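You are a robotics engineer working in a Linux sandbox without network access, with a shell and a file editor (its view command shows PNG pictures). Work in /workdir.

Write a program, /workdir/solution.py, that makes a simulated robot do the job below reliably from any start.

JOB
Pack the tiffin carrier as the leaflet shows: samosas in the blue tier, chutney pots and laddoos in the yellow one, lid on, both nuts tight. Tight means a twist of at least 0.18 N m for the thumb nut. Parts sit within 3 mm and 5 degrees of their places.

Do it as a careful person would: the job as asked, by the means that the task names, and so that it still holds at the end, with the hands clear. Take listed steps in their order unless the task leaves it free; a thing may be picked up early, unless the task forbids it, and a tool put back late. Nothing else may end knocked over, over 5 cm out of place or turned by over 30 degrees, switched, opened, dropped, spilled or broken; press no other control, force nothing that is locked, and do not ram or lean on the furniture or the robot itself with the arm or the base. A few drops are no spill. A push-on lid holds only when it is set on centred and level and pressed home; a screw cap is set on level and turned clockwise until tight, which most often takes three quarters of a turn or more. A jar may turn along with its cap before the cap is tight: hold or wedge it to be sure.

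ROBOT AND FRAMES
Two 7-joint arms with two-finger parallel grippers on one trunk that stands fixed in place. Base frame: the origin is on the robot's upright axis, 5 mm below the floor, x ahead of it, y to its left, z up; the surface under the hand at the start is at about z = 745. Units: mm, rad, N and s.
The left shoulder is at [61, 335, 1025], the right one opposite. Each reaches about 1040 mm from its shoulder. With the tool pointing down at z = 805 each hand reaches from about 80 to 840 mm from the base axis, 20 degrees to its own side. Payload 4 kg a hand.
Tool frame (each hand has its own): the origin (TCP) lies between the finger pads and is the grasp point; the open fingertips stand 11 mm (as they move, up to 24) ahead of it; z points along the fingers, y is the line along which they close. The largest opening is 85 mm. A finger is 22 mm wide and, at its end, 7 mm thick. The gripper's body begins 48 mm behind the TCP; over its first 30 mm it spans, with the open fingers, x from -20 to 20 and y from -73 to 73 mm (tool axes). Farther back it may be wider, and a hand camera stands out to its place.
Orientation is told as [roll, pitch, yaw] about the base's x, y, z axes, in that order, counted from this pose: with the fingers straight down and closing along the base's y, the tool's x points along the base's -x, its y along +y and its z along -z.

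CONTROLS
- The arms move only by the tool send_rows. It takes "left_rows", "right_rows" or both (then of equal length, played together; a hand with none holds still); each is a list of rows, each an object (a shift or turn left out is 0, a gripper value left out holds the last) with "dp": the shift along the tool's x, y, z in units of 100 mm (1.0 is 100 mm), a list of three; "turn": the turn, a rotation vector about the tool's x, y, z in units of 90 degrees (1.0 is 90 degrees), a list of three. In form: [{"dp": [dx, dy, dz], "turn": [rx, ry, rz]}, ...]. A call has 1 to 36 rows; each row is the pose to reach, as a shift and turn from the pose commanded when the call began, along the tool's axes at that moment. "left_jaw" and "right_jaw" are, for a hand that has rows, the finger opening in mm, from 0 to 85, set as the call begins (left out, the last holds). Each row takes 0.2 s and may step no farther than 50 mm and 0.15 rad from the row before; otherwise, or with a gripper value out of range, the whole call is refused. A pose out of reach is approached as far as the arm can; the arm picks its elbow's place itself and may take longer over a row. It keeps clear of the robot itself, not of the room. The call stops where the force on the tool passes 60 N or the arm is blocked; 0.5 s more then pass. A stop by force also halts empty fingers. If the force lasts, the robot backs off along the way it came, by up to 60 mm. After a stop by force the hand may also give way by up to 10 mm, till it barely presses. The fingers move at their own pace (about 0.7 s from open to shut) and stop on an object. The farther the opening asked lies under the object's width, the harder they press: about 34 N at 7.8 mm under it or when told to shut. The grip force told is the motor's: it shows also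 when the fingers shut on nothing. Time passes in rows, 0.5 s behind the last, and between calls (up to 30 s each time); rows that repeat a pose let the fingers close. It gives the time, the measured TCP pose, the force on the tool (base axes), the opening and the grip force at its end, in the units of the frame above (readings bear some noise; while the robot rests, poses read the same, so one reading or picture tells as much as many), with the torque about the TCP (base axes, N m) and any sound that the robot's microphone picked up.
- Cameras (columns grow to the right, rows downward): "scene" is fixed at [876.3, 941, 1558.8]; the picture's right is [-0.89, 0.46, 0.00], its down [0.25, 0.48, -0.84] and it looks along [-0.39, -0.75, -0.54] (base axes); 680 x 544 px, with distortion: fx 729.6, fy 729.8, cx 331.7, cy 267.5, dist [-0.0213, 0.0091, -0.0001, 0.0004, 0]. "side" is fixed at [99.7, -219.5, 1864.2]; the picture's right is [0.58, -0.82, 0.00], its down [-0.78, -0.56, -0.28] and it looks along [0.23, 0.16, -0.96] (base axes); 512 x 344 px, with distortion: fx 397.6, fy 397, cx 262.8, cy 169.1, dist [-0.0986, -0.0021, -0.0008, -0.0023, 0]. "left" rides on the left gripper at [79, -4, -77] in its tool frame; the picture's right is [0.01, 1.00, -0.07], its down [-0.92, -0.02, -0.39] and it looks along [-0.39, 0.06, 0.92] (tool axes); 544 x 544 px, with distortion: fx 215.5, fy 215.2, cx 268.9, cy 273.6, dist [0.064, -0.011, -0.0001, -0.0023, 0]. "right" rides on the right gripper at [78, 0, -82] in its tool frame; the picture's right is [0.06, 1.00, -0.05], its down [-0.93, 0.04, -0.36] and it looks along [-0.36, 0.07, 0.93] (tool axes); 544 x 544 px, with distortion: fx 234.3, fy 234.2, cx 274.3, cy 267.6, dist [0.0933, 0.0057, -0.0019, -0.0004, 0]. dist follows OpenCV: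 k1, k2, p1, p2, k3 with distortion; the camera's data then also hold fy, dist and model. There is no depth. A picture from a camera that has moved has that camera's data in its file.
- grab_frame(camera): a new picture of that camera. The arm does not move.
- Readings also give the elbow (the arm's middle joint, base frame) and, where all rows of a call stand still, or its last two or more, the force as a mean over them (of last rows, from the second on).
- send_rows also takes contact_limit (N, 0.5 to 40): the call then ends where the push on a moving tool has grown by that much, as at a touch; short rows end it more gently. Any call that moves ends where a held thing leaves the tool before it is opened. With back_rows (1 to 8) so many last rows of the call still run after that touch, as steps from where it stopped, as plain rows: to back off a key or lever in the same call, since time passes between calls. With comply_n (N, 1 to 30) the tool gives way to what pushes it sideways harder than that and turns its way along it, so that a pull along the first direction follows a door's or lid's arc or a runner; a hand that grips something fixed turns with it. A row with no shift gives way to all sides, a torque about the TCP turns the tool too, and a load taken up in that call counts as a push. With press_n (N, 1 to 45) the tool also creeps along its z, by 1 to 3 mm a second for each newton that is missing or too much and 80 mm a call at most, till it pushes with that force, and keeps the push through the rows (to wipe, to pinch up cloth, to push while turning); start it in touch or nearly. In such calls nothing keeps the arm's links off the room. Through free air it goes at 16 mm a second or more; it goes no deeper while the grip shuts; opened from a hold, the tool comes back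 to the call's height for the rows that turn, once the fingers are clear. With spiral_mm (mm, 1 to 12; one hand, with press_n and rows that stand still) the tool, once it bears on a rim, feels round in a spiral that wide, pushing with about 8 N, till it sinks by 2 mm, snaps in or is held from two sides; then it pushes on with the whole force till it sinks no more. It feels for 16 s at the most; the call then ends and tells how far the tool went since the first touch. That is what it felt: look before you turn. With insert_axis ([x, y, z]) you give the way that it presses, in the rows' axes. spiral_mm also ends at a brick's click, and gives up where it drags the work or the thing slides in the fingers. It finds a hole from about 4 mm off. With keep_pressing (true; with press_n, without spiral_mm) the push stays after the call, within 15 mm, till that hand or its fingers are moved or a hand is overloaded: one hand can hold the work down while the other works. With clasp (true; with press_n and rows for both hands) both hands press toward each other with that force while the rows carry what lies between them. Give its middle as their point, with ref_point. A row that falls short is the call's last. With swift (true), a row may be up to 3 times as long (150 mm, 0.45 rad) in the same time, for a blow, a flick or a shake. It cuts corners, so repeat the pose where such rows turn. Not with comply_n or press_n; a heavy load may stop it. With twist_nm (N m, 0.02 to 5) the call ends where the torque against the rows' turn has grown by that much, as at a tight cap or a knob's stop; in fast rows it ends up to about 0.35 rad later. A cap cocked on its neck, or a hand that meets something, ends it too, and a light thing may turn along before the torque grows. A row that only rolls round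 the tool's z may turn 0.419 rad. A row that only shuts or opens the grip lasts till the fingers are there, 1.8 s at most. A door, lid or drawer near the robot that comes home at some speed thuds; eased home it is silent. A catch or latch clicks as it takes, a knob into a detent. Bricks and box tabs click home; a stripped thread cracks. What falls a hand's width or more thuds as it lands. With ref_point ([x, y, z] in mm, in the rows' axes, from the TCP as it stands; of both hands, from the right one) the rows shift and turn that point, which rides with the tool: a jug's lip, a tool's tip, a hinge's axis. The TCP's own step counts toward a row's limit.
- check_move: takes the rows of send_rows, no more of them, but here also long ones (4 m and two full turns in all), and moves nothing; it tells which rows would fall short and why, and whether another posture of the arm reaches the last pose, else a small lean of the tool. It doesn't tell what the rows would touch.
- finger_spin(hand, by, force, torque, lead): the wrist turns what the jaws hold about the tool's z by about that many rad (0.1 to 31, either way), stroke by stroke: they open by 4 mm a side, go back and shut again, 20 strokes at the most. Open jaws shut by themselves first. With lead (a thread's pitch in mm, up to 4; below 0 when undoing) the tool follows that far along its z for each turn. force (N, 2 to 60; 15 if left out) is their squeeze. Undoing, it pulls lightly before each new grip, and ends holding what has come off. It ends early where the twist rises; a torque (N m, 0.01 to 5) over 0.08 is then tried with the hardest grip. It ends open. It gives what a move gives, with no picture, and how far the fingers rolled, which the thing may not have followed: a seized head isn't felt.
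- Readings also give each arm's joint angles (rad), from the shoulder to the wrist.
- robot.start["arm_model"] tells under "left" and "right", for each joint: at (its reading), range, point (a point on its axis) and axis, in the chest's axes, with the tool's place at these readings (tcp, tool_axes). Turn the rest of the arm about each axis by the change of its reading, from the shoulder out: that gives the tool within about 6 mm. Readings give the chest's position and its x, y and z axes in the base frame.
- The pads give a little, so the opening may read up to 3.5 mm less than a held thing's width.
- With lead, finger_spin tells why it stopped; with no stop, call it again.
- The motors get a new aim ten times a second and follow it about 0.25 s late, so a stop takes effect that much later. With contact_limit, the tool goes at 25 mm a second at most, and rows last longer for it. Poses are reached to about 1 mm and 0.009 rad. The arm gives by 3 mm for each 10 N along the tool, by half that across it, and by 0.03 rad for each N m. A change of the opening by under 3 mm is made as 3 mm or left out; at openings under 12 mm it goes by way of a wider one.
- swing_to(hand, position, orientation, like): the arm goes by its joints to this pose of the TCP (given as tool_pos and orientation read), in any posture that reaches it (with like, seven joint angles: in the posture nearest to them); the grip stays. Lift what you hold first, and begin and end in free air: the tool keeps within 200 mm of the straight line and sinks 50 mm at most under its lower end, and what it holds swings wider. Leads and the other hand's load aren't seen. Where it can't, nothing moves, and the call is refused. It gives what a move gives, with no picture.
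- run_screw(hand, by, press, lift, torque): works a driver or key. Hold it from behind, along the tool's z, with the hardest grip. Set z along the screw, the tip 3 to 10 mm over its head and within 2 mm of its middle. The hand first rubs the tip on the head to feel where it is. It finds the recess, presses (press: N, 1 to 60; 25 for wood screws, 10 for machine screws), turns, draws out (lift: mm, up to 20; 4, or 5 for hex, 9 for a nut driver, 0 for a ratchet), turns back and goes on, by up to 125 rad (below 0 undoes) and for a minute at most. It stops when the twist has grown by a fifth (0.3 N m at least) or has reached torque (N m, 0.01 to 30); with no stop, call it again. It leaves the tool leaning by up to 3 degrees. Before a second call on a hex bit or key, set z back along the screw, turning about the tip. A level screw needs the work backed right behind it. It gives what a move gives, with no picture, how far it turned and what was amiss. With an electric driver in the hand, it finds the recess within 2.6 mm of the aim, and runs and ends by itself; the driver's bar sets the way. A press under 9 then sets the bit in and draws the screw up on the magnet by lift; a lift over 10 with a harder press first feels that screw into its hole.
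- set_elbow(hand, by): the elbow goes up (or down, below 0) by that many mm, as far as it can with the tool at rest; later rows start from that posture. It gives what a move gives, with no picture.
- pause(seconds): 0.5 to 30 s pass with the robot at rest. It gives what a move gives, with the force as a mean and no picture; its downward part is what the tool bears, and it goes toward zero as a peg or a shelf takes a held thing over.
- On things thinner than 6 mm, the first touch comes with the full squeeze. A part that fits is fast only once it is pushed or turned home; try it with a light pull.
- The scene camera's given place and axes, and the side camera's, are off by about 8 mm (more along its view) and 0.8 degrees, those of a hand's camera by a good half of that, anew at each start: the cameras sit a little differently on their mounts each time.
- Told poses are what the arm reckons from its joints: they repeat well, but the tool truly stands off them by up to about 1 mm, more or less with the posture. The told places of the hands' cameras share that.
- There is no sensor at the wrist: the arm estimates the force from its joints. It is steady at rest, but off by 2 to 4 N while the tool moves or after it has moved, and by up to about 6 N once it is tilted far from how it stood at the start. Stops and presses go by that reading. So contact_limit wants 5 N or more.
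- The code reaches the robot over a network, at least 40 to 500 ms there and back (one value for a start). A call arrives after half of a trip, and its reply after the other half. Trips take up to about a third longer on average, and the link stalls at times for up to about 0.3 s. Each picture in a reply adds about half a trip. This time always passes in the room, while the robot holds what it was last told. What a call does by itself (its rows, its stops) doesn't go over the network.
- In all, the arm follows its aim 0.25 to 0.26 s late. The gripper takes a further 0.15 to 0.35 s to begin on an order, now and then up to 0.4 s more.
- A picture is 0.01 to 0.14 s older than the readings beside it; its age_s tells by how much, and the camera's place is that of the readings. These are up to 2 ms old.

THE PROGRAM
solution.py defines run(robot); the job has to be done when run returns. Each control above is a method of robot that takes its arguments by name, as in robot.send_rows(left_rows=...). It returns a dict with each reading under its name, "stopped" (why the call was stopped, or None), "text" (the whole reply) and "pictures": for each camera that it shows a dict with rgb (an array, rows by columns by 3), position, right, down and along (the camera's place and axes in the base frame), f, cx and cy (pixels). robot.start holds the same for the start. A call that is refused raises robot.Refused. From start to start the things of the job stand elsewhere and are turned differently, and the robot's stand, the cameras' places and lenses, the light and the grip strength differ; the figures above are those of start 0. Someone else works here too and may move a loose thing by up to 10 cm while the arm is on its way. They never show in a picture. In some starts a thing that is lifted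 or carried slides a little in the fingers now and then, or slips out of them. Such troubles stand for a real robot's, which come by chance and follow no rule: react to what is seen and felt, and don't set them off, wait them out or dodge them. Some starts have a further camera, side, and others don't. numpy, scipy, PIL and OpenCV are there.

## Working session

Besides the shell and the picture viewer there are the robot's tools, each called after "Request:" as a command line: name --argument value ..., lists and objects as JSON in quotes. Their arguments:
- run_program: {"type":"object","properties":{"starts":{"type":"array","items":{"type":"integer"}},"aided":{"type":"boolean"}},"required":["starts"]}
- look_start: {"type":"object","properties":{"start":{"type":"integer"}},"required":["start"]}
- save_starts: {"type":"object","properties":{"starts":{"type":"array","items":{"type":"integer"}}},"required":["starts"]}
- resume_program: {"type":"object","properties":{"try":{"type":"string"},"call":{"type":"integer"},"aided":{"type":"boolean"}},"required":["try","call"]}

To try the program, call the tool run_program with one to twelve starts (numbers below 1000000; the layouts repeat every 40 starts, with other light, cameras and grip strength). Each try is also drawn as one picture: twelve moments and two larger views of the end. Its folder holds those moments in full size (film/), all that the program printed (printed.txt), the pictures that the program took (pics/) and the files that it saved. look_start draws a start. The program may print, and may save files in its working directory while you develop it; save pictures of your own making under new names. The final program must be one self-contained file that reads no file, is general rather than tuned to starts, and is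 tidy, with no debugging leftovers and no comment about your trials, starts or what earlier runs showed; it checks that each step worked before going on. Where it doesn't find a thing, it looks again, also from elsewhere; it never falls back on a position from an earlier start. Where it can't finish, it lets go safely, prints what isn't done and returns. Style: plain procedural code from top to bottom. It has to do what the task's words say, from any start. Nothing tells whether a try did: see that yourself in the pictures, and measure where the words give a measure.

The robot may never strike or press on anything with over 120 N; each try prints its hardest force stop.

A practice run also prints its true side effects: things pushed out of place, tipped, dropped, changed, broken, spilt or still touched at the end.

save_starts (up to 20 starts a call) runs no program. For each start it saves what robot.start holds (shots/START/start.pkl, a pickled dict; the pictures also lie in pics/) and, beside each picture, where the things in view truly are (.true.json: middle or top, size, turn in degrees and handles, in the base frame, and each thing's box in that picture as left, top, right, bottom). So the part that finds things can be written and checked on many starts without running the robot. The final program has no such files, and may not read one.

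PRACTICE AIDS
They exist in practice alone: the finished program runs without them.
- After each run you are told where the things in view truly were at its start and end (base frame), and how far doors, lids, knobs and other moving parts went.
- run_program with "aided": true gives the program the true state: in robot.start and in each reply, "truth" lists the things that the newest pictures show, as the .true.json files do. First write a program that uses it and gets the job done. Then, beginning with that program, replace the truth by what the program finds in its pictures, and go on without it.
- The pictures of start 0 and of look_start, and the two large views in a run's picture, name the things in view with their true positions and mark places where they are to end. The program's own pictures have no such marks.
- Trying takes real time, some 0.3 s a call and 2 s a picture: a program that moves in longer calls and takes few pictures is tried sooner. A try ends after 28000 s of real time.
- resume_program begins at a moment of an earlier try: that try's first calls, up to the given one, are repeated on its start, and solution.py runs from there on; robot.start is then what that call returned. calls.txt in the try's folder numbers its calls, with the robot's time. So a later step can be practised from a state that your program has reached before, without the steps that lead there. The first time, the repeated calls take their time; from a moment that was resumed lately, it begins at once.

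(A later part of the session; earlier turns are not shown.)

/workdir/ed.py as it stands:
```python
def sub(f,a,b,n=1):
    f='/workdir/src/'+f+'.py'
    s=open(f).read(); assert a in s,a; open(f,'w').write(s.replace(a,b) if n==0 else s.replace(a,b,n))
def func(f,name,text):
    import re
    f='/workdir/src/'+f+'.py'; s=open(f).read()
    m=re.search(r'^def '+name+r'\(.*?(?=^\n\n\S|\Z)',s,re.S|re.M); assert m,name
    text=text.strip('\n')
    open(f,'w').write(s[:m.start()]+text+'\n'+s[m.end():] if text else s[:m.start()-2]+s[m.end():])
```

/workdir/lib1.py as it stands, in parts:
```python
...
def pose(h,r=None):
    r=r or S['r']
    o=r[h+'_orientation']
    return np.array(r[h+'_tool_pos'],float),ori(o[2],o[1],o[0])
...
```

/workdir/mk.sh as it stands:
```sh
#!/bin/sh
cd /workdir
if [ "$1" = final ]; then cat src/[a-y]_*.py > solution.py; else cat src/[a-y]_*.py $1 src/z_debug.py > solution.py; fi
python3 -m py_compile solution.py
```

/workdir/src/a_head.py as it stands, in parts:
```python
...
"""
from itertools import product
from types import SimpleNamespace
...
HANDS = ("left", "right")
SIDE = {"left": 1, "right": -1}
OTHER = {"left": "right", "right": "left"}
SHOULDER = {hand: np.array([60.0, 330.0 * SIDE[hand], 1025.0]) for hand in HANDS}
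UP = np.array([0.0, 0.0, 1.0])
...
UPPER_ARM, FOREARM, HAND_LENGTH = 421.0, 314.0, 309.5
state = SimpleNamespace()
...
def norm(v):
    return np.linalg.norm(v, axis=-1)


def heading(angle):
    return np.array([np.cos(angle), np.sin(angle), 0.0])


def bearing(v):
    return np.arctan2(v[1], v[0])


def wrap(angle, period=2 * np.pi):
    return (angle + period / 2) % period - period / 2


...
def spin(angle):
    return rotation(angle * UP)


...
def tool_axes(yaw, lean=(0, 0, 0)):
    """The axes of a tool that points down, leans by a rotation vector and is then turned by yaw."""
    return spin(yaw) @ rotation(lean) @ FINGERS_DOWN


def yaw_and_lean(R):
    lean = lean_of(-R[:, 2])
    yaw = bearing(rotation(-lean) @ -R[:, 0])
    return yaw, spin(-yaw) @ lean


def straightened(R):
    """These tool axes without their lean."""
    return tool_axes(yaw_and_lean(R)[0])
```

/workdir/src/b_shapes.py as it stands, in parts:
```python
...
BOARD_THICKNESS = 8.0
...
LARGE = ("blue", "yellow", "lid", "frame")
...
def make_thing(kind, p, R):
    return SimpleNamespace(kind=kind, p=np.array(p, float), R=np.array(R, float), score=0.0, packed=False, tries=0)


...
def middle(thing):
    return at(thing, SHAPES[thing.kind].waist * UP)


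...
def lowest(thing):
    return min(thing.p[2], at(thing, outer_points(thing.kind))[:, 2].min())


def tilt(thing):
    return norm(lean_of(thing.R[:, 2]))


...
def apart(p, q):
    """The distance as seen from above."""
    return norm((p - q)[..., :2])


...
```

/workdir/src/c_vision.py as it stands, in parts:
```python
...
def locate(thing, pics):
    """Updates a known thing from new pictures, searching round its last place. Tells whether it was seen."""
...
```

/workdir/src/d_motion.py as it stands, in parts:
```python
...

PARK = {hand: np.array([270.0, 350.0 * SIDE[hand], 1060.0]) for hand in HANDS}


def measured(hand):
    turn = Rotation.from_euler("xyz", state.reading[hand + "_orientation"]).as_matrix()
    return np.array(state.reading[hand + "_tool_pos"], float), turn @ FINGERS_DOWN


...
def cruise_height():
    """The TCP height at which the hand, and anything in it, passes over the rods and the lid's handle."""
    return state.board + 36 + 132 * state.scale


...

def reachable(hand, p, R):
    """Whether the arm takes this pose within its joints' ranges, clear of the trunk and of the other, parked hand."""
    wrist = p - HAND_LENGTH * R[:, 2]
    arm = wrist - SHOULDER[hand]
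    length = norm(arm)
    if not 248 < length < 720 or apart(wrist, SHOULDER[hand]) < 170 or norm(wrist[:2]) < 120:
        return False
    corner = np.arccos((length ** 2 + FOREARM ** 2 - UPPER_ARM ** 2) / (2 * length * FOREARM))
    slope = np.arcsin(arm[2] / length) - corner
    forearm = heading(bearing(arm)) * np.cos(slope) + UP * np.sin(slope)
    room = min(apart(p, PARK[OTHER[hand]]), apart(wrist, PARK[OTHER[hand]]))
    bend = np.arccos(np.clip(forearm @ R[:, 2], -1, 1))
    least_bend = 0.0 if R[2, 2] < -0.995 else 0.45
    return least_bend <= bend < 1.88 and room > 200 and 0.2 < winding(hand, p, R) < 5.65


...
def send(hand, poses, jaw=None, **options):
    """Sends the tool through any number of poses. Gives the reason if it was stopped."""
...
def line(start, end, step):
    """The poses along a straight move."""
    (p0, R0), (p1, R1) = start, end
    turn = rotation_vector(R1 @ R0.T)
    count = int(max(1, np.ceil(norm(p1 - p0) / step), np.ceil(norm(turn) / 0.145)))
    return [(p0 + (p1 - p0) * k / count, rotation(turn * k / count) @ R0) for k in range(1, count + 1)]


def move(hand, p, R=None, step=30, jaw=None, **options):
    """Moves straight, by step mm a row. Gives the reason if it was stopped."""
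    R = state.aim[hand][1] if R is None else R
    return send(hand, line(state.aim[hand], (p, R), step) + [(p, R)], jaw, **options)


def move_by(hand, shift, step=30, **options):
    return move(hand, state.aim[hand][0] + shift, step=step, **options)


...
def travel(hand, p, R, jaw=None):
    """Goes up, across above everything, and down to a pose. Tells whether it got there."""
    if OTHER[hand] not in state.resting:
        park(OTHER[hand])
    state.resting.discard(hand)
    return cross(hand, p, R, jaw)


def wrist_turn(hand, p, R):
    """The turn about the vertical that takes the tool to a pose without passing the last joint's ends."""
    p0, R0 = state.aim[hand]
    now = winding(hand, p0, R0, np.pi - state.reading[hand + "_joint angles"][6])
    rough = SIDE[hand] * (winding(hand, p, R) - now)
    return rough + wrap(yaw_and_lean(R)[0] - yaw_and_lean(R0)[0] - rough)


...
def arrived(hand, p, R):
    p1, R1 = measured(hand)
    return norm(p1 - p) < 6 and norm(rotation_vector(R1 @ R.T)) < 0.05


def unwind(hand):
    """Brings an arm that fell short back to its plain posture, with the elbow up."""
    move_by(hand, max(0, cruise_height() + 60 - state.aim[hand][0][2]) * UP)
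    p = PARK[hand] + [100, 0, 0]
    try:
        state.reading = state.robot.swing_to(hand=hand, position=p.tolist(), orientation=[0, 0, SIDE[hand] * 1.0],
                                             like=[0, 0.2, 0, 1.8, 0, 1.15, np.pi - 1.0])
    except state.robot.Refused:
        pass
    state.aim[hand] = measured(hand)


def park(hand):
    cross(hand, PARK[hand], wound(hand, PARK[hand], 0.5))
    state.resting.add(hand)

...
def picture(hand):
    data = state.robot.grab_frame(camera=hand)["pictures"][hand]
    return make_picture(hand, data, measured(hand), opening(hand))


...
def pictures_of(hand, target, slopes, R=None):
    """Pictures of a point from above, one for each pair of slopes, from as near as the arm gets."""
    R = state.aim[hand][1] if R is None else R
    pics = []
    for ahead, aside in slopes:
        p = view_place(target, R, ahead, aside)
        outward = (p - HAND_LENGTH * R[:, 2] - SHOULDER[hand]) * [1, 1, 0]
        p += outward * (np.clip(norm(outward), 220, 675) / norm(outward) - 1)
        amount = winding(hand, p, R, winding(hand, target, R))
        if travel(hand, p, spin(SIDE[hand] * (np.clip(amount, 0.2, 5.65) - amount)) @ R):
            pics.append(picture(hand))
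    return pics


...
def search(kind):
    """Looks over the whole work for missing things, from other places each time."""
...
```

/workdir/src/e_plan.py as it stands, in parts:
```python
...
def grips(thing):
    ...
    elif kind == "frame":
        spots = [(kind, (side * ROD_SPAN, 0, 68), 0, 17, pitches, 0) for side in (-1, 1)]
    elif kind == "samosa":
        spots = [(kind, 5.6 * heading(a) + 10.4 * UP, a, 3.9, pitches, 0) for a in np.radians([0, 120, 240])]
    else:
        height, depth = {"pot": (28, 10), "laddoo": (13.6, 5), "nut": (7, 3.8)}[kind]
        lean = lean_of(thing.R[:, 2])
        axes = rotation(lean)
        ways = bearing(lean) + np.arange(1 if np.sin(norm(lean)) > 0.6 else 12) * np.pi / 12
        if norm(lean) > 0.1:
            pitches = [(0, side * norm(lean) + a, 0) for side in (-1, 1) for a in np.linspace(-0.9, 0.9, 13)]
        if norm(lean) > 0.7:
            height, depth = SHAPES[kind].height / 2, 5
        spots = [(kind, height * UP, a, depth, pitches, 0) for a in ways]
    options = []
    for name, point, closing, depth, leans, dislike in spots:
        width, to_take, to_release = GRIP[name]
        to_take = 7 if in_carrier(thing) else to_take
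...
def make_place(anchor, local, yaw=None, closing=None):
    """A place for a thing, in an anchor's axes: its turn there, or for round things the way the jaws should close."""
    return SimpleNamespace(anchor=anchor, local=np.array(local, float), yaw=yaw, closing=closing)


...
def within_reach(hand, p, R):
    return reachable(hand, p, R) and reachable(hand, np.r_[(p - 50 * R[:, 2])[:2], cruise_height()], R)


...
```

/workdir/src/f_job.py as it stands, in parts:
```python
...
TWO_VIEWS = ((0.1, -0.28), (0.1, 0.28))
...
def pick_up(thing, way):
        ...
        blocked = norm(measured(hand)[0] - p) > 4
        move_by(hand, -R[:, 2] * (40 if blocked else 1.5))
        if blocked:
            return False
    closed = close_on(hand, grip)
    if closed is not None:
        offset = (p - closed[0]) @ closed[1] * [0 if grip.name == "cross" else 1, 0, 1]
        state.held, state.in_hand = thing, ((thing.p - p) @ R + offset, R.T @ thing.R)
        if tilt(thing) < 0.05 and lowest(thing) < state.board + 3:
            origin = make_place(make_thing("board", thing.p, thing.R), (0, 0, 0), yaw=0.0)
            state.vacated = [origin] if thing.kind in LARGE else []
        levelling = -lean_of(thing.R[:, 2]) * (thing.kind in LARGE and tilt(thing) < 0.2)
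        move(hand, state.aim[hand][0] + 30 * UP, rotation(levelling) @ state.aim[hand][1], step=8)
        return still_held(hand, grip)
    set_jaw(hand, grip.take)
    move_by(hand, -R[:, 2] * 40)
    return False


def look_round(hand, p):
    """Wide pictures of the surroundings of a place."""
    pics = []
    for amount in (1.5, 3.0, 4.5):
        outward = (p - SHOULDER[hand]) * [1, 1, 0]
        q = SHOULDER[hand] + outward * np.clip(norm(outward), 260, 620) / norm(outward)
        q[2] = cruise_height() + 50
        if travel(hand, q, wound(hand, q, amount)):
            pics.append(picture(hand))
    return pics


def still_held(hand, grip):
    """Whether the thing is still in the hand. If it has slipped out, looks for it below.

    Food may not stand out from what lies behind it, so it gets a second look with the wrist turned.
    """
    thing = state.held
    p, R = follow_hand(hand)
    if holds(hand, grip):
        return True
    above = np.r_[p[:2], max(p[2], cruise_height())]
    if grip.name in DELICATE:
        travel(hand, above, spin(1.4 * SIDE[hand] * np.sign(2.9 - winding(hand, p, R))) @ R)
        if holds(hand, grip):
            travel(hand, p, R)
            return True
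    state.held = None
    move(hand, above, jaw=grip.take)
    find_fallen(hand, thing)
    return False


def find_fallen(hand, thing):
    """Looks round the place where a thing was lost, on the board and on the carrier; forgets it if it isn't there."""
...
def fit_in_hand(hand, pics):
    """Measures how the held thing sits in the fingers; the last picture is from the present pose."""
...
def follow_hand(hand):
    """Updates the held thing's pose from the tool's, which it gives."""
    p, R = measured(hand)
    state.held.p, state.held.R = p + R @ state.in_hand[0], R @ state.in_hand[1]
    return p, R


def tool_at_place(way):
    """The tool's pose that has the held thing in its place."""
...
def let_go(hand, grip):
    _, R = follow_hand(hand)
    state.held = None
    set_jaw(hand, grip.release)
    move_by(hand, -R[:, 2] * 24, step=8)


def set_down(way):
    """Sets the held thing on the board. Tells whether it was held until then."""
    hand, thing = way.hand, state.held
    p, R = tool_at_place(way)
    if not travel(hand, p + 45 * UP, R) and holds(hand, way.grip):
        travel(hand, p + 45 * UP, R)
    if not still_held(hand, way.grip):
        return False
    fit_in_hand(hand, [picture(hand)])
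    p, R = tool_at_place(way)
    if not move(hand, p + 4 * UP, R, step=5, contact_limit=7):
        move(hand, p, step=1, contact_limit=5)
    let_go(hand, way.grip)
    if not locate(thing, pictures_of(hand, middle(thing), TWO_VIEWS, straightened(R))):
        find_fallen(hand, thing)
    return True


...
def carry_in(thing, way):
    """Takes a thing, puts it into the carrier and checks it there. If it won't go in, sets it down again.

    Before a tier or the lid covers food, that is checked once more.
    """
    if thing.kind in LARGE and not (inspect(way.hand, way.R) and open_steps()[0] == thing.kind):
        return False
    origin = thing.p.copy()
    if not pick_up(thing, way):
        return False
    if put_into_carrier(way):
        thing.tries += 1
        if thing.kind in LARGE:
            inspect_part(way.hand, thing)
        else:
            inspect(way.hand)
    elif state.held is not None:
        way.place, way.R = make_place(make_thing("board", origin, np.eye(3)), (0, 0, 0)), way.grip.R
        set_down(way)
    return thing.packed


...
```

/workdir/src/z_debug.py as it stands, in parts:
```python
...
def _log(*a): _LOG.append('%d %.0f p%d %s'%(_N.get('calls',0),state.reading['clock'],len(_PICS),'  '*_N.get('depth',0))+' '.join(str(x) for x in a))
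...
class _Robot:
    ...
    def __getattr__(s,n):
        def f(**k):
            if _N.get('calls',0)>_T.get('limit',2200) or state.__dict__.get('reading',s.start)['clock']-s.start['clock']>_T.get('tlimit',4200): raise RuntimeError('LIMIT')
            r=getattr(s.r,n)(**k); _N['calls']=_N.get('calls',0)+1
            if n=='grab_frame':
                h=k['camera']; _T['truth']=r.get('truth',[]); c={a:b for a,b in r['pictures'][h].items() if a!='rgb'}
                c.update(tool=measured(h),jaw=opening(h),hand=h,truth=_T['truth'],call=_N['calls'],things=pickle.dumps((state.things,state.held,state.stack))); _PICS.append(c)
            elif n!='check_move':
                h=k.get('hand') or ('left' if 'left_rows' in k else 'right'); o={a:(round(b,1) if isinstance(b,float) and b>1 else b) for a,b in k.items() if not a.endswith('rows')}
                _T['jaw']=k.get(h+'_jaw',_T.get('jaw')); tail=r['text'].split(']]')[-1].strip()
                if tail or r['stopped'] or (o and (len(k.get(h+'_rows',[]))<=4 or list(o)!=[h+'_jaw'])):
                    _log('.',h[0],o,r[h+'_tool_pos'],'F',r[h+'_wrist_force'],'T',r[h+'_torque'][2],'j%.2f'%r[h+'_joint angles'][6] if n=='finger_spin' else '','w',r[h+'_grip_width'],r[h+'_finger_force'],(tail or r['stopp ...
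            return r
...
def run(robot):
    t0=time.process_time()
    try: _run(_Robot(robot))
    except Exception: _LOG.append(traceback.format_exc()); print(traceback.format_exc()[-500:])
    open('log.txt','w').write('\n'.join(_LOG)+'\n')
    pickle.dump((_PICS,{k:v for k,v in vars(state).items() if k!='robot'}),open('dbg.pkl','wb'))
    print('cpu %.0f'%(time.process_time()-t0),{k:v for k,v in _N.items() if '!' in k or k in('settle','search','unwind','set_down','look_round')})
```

```bash
cd /workdir && python3 - <<'E'
from ed import *
sub('d_motion','np.array([270.0, 350.0 * SIDE[hand], 1060.0])','np.array([450.0, 360.0 * SIDE[hand], 1030.0])')
sub('d_motion','''for hand in HANDS}

''','''for hand in HANDS}
MOST_BEND = 1.88

''')
func('d_motion','winding','''
def arm_line(hand, p, R):
    """The line from the shoulder to the wrist, with the tool in this pose."""
    return p - HAND_LENGTH * R[:, 2] - SHOULDER[hand]


def arm_slopes(hand, p, R):
    """How steeply the upper arm and the forearm rise, with the elbow up and the tool in this pose."""
    arm = arm_line(hand, p, R)
    length = norm(arm)
    cosines = [(length ** 2 + a ** 2 - b ** 2) / (2 * length * a) for a, b in permutations((UPPER_ARM, FOREARM))]
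    return np.arcsin(arm[2] / length) + np.arccos(np.clip(cosines, -1, 1)) * [1, -1]


def wrist_bend(hand, p, R):
    """The angle between the forearm and the tool in this pose; infinite where the wrist can't be."""
    arm = arm_line(hand, p, R)
    if not 248 < norm(arm) < 720 or norm(arm[:2]) < 170 or norm((SHOULDER[hand] + arm)[:2]) < 120:
        return np.inf
    slope = arm_slopes(hand, p, R)[1]
    forearm = heading(bearing(arm)) * np.cos(slope) + UP * np.sin(slope)
    return np.arccos(np.clip(forearm @ R[:, 2], -1, 1))


def winding(hand, p, R, near=2.95):
    """How far the last joint is wound from its one end, 0 to 2 pi, with the tool in this pose."""
    turn = SIDE[hand] * (yaw_and_lean(R)[0] - bearing(arm_line(hand, p, R)))
    return near + wrap(turn - near)
''')
sub('a_head','from itertools import product','from itertools import permutations, product')
func('d_motion','reachable','''
def reachable(hand, p, R):
    """Whether the arm takes this pose within its joints' ranges and clear of the other, parked hand."""
    room = min(apart(q, PARK[OTHER[hand]]) for q in (p, p - HAND_LENGTH * R[:, 2]))
    least_bend = 0.0 if R[2, 2] < -0.995 else 0.45
    return least_bend <= wrist_bend(hand, p, R) < MOST_BEND and room > 200 and 0.2 < winding(hand, p, R) < 5.65


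def pulled_in(hand, p, R):
    """This pose, shifted level towards the middle of the arm's reach as far as the arm needs it."""
    outward = arm_line(hand, p, R) * [1, 1, 0]
    points = np.linspace(p, p + outward * (450 / norm(outward) - 1), 40)
    return next((q for q in points if wrist_bend(hand, q, R) < MOST_BEND), p), R
''')
func('d_motion','cross','''
def raise_elbow(hand):
    """Brings an elbow that has swung to the side back up, away from the walls."""
    arm = arm_line(hand, *state.aim[hand])
    axis, elbow = arm / norm(arm), state.reading[hand + "_elbow"] - SHOULDER[hand]
    spoke = elbow - axis * (elbow @ axis)
    if abs(spoke @ heading(bearing(arm) + np.pi / 2)) > 125:
        rise = np.sqrt(norm(spoke) ** 2 - 70 ** 2) * norm(axis[:2]) - spoke[2]
        state.reading = state.robot.set_elbow(hand=hand, by=float(rise))


def glide(hand, poses, jaw):
    """Sends the tool through free air. The elbow swings aside as the upper arm gets steep, so it goes in stages then."""
    while poses:
        raise_elbow(hand)
        steepest = max(arm_slopes(hand, *state.aim[hand])[0] + 0.06, 1.3)
        count = next((i + 1 for i, pose in enumerate(poses) if arm_slopes(hand, *pose)[0] > steepest), len(poses))
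        if send(hand, poses[:count], jaw):
            break
        poses = poses[count:]
    return state.reading["stopped"]


def cross(hand, p, R, jaw=None):
    """Like travel, but leaves the other hand where it is."""
    p0, R0 = state.aim[hand]
    (yaw0, lean0), (_, lean1) = yaw_and_lean(R0), yaw_and_lean(R)
    turn = wrist_turn(hand, p, R)
    a, b = (np.r_[q[:2], max(q[2], cruise_height())] for q in (p0, p))
    step = 35 if state.held else 48
    count = int(max(1, np.ceil(norm(b - a) / step), np.ceil((abs(turn) + norm(lean1 - lean0)) / 0.14)))
    poses = line((p0, R0), (a, R0), 30) + [(a, R0)] if a[2] > p0[2] + 1 else []
    poses += [pulled_in(hand, a + (b - a) * s, tool_axes(yaw0 + turn * s, lean0 + (lean1 - lean0) * s))
              for s in np.arange(1, count + 1) / count]
    if b[2] > p[2] + 1:
        poses += [(b, R)] + line((b, R), (p, R), 25)
    stopped = glide(hand, poses + [(p, R)], jaw)
    if arrived(hand, p, R):
        return True
    state.aim[hand] = measured(hand)
    if not stopped:
        unwind(hand)
    return False
''')
sub('d_motion','so it goes in stages then."""','so it goes in stages."""')
func('d_motion','unwind','''
def unwind(hand):
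    """Brings an arm that fell short back to its plain posture, with the elbow up."""
    p, R = state.aim[hand]
    move(hand, *pulled_in(hand, np.r_[p[:2], max(p[2], cruise_height() + 60)], R))
    for amount in sorted((1.0, 3.0, 5.0), key=lambda a: abs(a - winding(hand, p, R))):
        try:
            state.reading = state.robot.swing_to(hand=hand, position=PARK[hand].tolist(),
                                                 orientation=[0, 0, wrap(SIDE[hand] * amount)],
                                                 like=[0, 0.25, 0, 1.65, 0, 1.25, np.pi - amount])
            break
        except state.robot.Refused:
            continue
    state.aim[hand] = measured(hand)
''')
sub('d_motion','outward = (p - HAND_LENGTH * R[:, 2] - SHOULDER[hand]) * [1, 1, 0]','outward = arm_line(hand, p, R) * [1, 1, 0]')
sub('f_job','np.clip(norm(outward), 260, 620)','np.clip(norm(outward), 320, 620)')
# never let go in the air
func('f_job','set_down','''
def lower_to_rest(hand):
    """Lowers the held thing where it is, until something bears it."""
    follow_hand(hand)
    move_by(hand, (state.board - BOARD_THICKNESS - lowest(state.held)) * UP, step=3, contact_limit=5)


def set_down(way):
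    """Sets the held thing on the board, or else back where it came from. Tells whether it was held until then."""
    hand, thing = way.hand, state.held
    for attempt in range(4):
        if attempt == 2:
            way.place, way.R = way.origin, way.grip.R
        p, R = tool_at_place(way)
        there = travel(hand, p + 45 * UP, R)
        if not still_held(hand, way.grip):
            return False
        if there:
            fit_in_hand(hand, [picture(hand)])
            p, R = tool_at_place(way)
            if not move(hand, p + 4 * UP, R, step=5, contact_limit=7):
                move(hand, p, step=1, contact_limit=5)
            break
    else:
        lower_to_rest(hand)
    let_go(hand, way.grip)
    if not locate(thing, pictures_of(hand, middle(thing), TWO_VIEWS, straightened(R))):
        find_fallen(hand, thing)
    return True
''')
sub('f_job','''    origin = thing.p.copy()
    if not pick_up''','''    if not pick_up''')
sub('f_job','''way.place, way.R = make_place(make_thing("board", origin, np.eye(3)), (0, 0, 0)), way.grip.R''','''way.place, way.R = way.origin, way.grip.R''')
sub('f_job','''        if tilt(thing) < 0.05 and lowest(thing) < state.board + 3:
            origin = make_place(make_thing("board", thing.p, thing.R), (0, 0, 0), yaw=0.0)
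            state.vacated = [origin] if thing.kind in LARGE else []
''','''        ground = make_thing("board", np.r_[thing.p[:2], lowest(thing)], spin(bearing(thing.R[:, 0])))
        way.origin = make_place(ground, (0, 0, 0))
        if tilt(thing) < 0.05 and lowest(thing) < state.board + 3:
            state.vacated = [make_place(ground, (0, 0, 0), yaw=0.0)] if thing.kind in LARGE else []
''')
sub('h_run','''                follow_hand(hand)
                move_by(hand, (state.board - 8 - lowest(state.held)) * UP, step=3, contact_limit=5)
''','''                lower_to_rest(hand)
''')
sub('e_plan','''        ways = bearing(lean) + np.arange(1 if np.sin(norm(lean)) > 0.6 else 12) * np.pi / 12
''','''        steps = range(12) if np.sin(norm(lean)) <= 0.6 else (0, -0.8, 0.8) if kind == "nut" else (0,)
        ways = bearing(lean) + np.array(steps) * np.pi / 12
''')
# harness: watch the elbows
sub('z_debug','''            if n=='grab_frame':''','''            _T['ey']=min(_T.get('ey',(0,)),(r['right_elbow'][1],_N['calls'])) if 'right_elbow' in r else _T.get('ey',(0,)); _T['el']=max(_T.get('el',(0,)),(r['left_elbow'][1],_N['calls'])) if 'left_elbow' in r else _T.get('el',(0,))
            if n=='set_elbow': _N['elbow!']=_N.get('elbow!',0)+1; _log('ELBOW',k['hand'],state.reading[k['hand']+'_elbow'],r[k['hand']+'_elbow'],r[k['hand']+'_joint angles'][:3],np.array(r[k['hand']+'_tool_pos'])-state.aim[k['hand']][0])
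            if 'was blocked' in (r.get('stopped') or ''): _N['BLOCKED!']=_N.get('BLOCKED!',0)+1
            if n=='grab_frame':''')
sub('z_debug','''    print('cpu %.0f'%(time.process_time()-t0),''','''    print('cpu %.0f'%(time.process_time()-t0),_T.get('ey'),_T.get('el'),''')
E
python3 lint.py
cat > x/elb.py <<'E'
def el(h):
    p,R=measured(h); w=p-HAND_LENGTH*R[:,2]-SHOULDER[h]; e=np.array(state.reading[h+'_elbow'])-SHOULDER[h]
    return '%s t%.0f tcp%s elbow%s out%.0f wind%.1f q%s'%(h[0],state.reading['clock'],p,state.reading[h+'_elbow'],SIDE[h]*e@heading(bearing(w)+np.pi/2),winding(h,p,R),np.array(state.reading[h+'_joint angles']))
def do_job():
    rng=np.random.default_rng(int(state.reading['left_elbow'][0])); state.board=760; bad=0
    for k in range(130):
        h=HANDS[k//13%2]
        while True:
            near=rng.random()<0.5
            p=np.array([rng.uniform(240,380),SIDE[h]*rng.uniform(150,340),880]) if near else np.array([rng.uniform(300,700),rng.uniform(-300,300),880])
            R=tool_axes(rng.uniform(0,6.28),(0,rng.choice([0,0,0,0,0.2,-0.2,0.4,-0.4])*(p[0]<650),0))
            if within_reach(h,p-100*UP,R) and within_reach(h,p,R): break
        p[2]=890
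        ok=travel(h,p,R,40); bad+=not ok; _log('AT',ok,el(h))
    print('bad',bad)
def open_steps(): return []
E
./mk.sh x/elb.py
```

```text
undefined run error
```

Request:
run_program --starts '[86,6]' --aided true

```text
start 86: the program ran to its end; ended at 839 s after 303 calls; force stops 0; side effects: none; picture: runs/051_start86/film.png
truly, at the start (base frame, mm): tiffin frame middle [538.0, 45.0, 804.0], turned -79.0 degrees; blue tier middle [419.0, -238.0, 771.0], turned 46.0 degrees; yellow tier middle [624.0, -209.0, 771.0], turned -77.0 degrees; samosa middle [374.0, 159.0, 762.0], turned 55.0 degrees; samosa middle [307.0, 188.0, 762.0], turned 95.0 degrees; samosa middle [359.0, -60.0, 762.0], turned -143.0 degrees; samosa middle [335.0, 108.0, 762.0], turned -100.0 degrees; chutney pot middle [413.0, 425.0, 764.0], turned -54.0 degrees; laddoo middle [279.0, 441.0, 760.0], turned -29.0 degrees; chutney pot middle [365.0, 295.0, 767.0], turned -23.0 degrees; laddoo middle [405.0, 257.0, 767.0], turned 3.0 degrees; tiffin lid middle [524.0, 300.0, 771.0], turned 98.0 degrees; thumb nut middle [320.0, 2.0, 758.0], turned -133.0 degrees; thumb nut middle [616.0, 187.0, 758.0], turned -42.0 degrees; grey pastry board middle [475.0, 27.0, 748.0], turned -82.0 degrees; tiffin carrier leaflet middle [811.0, 156.0, 881.0], turned -96.0 degrees
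truly, at the end (base frame, mm): tiffin frame middle [538.0, 45.0, 804.0], turned -79.0 degrees; blue tier middle [419.0, -238.0, 771.0], turned 46.0 degrees; yellow tier middle [624.0, -209.0, 771.0], turned -77.0 degrees; samosa middle [374.0, 159.0, 762.0], turned 55.0 degrees; samosa middle [307.0, 188.0, 762.0], turned 95.0 degrees; samosa middle [359.0, -60.0, 762.0], turned -143.0 degrees; samosa middle [335.0, 108.0, 762.0], turned -100.0 degrees; chutney pot middle [413.0, 425.0, 764.0], turned -54.0 degrees; laddoo middle [279.0, 441.0, 760.0], turned -29.0 degrees; chutney pot middle [365.0, 295.0, 767.0], turned -23.0 degrees; laddoo middle [405.0, 257.0, 767.0], turned 3.0 degrees; tiffin lid middle [524.0, 300.0, 771.0], turned 98.0 degrees; thumb nut middle [320.0, 2.0, 758.0], turned -133.0 degrees; thumb nut middle [616.0, 187.0, 758.0], turned -42.0 degrees; grey pastry board middle [475.0, 27.0, 748.0], turned -82.0 degrees
bad 0
Not done: both nuts tight
cpu 1 (-425.0, 56) (402.0, 113) {'elbow!': 1}

start 6: the program ran to its end; ended at 852 s after 344 calls; force stops 0; side effects: none; picture: runs/051_start6/film.png
truly, at the start (base frame, mm): tiffin frame middle [538.0, 45.0, 804.0], turned -79.0 degrees; blue tier middle [419.0, -238.0, 771.0], turned 46.0 degrees; yellow tier middle [624.0, -209.0, 771.0], turned -77.0 degrees; samosa middle [374.0, 159.0, 762.0], turned 55.0 degrees; samosa middle [307.0, 188.0, 762.0], turned 95.0 degrees; samosa middle [359.0, -60.0, 762.0], turned -143.0 degrees; samosa middle [335.0, 108.0, 762.0], turned -100.0 degrees; chutney pot middle [413.0, 427.0, 764.0], turned -54.0 degrees; laddoo middle [279.0, 442.0, 760.0], turned -29.0 degrees; chutney pot middle [365.0, 295.0, 767.0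], turned -23.0 degrees; laddoo middle [405.0, 257.0, 767.0], turned 3.0 degrees; tiffin lid middle [524.0, 300.0, 771.0], turned 98.0 degrees; thumb nut middle [320.0, 2.0, 758.0], turned -133.0 degrees; thumb nut middle [616.0, 187.0, 758.0], turned -42.0 degrees; grey pastry board middle [475.0, 27.0, 748.0], turned -82.0 degrees
truly, at the end (base frame, mm): tiffin frame middle [538.0, 45.0, 804.0], turned -79.0 degrees; blue tier middle [419.0, -238.0, 771.0], turned 46.0 degrees; yellow tier middle [624.0, -209.0, 771.0], turned -77.0 degrees; samosa middle [374.0, 159.0, 762.0], turned 55.0 degrees; samosa middle [307.0, 188.0, 762.0], turned 95.0 degrees; samosa middle [359.0, -60.0, 762.0], turned -143.0 degrees; samosa middle [335.0, 108.0, 762.0], turned -100.0 degrees; chutney pot middle [413.0, 427.0, 764.0], turned -54.0 degrees; laddoo middle [279.0, 442.0, 760.0], turned -29.0 degrees; chutney pot middle [365.0, 295.0, 767.0], turned -23.0 degrees; laddoo middle [405.0, 257.0, 767.0], turned 3.0 degrees; tiffin lid middle [524.0, 300.0, 771.0], turned 98.0 degrees; thumb nut middle [320.0, 2.0, 758.0], turned -133.0 degrees; thumb nut middle [616.0, 187.0, 758.0], turned -42.0 degrees; grey pastry board middle [475.0, 27.0, 748.0], turned -82.0 degrees
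bad 0
Not done: both nuts tight
cpu 1 (-388.1, 344) (427.8, 16) {'elbow!': 10}
```

```bash
cd /workdir; grep -h ELBOW runs/051*/log.txt | cut -c1-160; python3 - <<'E'
import re,glob,numpy as np
for f in glob.glob('/workdir/runs/051*/log.txt'):
    for h in 'lr':
        rows=[(float(re.search(r'out(-?\d+)',l).group(1)),*map(float,re.search(r'q\[(.*)\]',l).group(1).split())) for l in open(f) if ' AT True '+h in l]
        a=np.array(rows); print(h,len(a),'out',a[:,0].min(),a[:,0].max(),'q1',a[:,1].min(),a[:,1].max(),'q2',a[:,2].min(),'q3',a[:,3].min(),a[:,3].max())
E
./mk.sh
```

```text
17 36 p0 ELBOW left [247.9, 427.8, 1389.0] [201.2, 361.9, 1420.0] [-0.178, 0.361, -0.733] [ 0.5 -0.1  0.1]
25 52 p0 ELBOW left [318.1, 340.0, 1357.0] [290.9, 303.9, 1376.0] [0.14, 0.592, -0.527] [ 0.4 -0.   0. ]
138 331 p0 ELBOW right [189.2, 10.9, 1236.1] [231.0, -98.9, 1332.2] [0.955, 0.742, 0.592] [0.6 0.2 0.2]
159 390 p0 ELBOW left [360.1, 308.0, 1318.9] [298.9, 252.1, 1361.9] [0.34, 0.648, -0.494] [0.5 0.5 0.2]
184 457 p0 ELBOW right [427.9, -271.8, 1220.2] [384.9, -228.9, 1271.9] [0.321, 0.951, -0.572] [0.2 0.7 0.6]
264 658 p0 ELBOW right [53.9, -180.0, 1418.1] [67.0, -221.0, 1430.9] [1.602, 0.248, 1.311] [ 1.3 -0.   0.3]
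274 690 p0 ELBOW left [388.8, 315.1, 1285.8] [365.1, 278.9, 1310.0] [0.187, 0.834, -0.494] [0.6 1.1 0.1]
297 746 p0 ELBOW left [244.9, 373.0, 1400.9] [213.9, 338.0, 1416.1] [-0.01, 0.384, -0.716] [ 0.2  0.8 -0.4]
305 769 p0 ELBOW right [239.2, -11.9, 1234.1] [267.2, -109.7, 1318.1] [0.838, 0.792, 0.599] [1.1 0.2 0.5]
311 780 p0 ELBOW right [36.0, -144.1, 1401.9] [70.8, -188.9, 1420.9] [1.546, 0.332, 0.883] [ 0.9 -0.   0.3]
7 18 p0 ELBOW left [317.2, 353.2, 1358.1] [282.0, 309.0, 1382.0] [0.12, 0.565, -0.546] [-0.3  0.4 -0.4]
l 65 out -73.0 166.0 q1 -0.4 1.0 q2 0.1 q3 -1.2 0.5
r 65 out -198.0 143.0 q1 -0.0 1.7 q2 0.1 q3 -1.1 1.5
l 65 out -88.0 141.0 q1 -0.3 1.1 q2 0.1 q3 -0.9 0.6
r 65 out -99.0 109.0 q1 -0.5 1.2 q2 0.1 q3 -1.0 1.0
```

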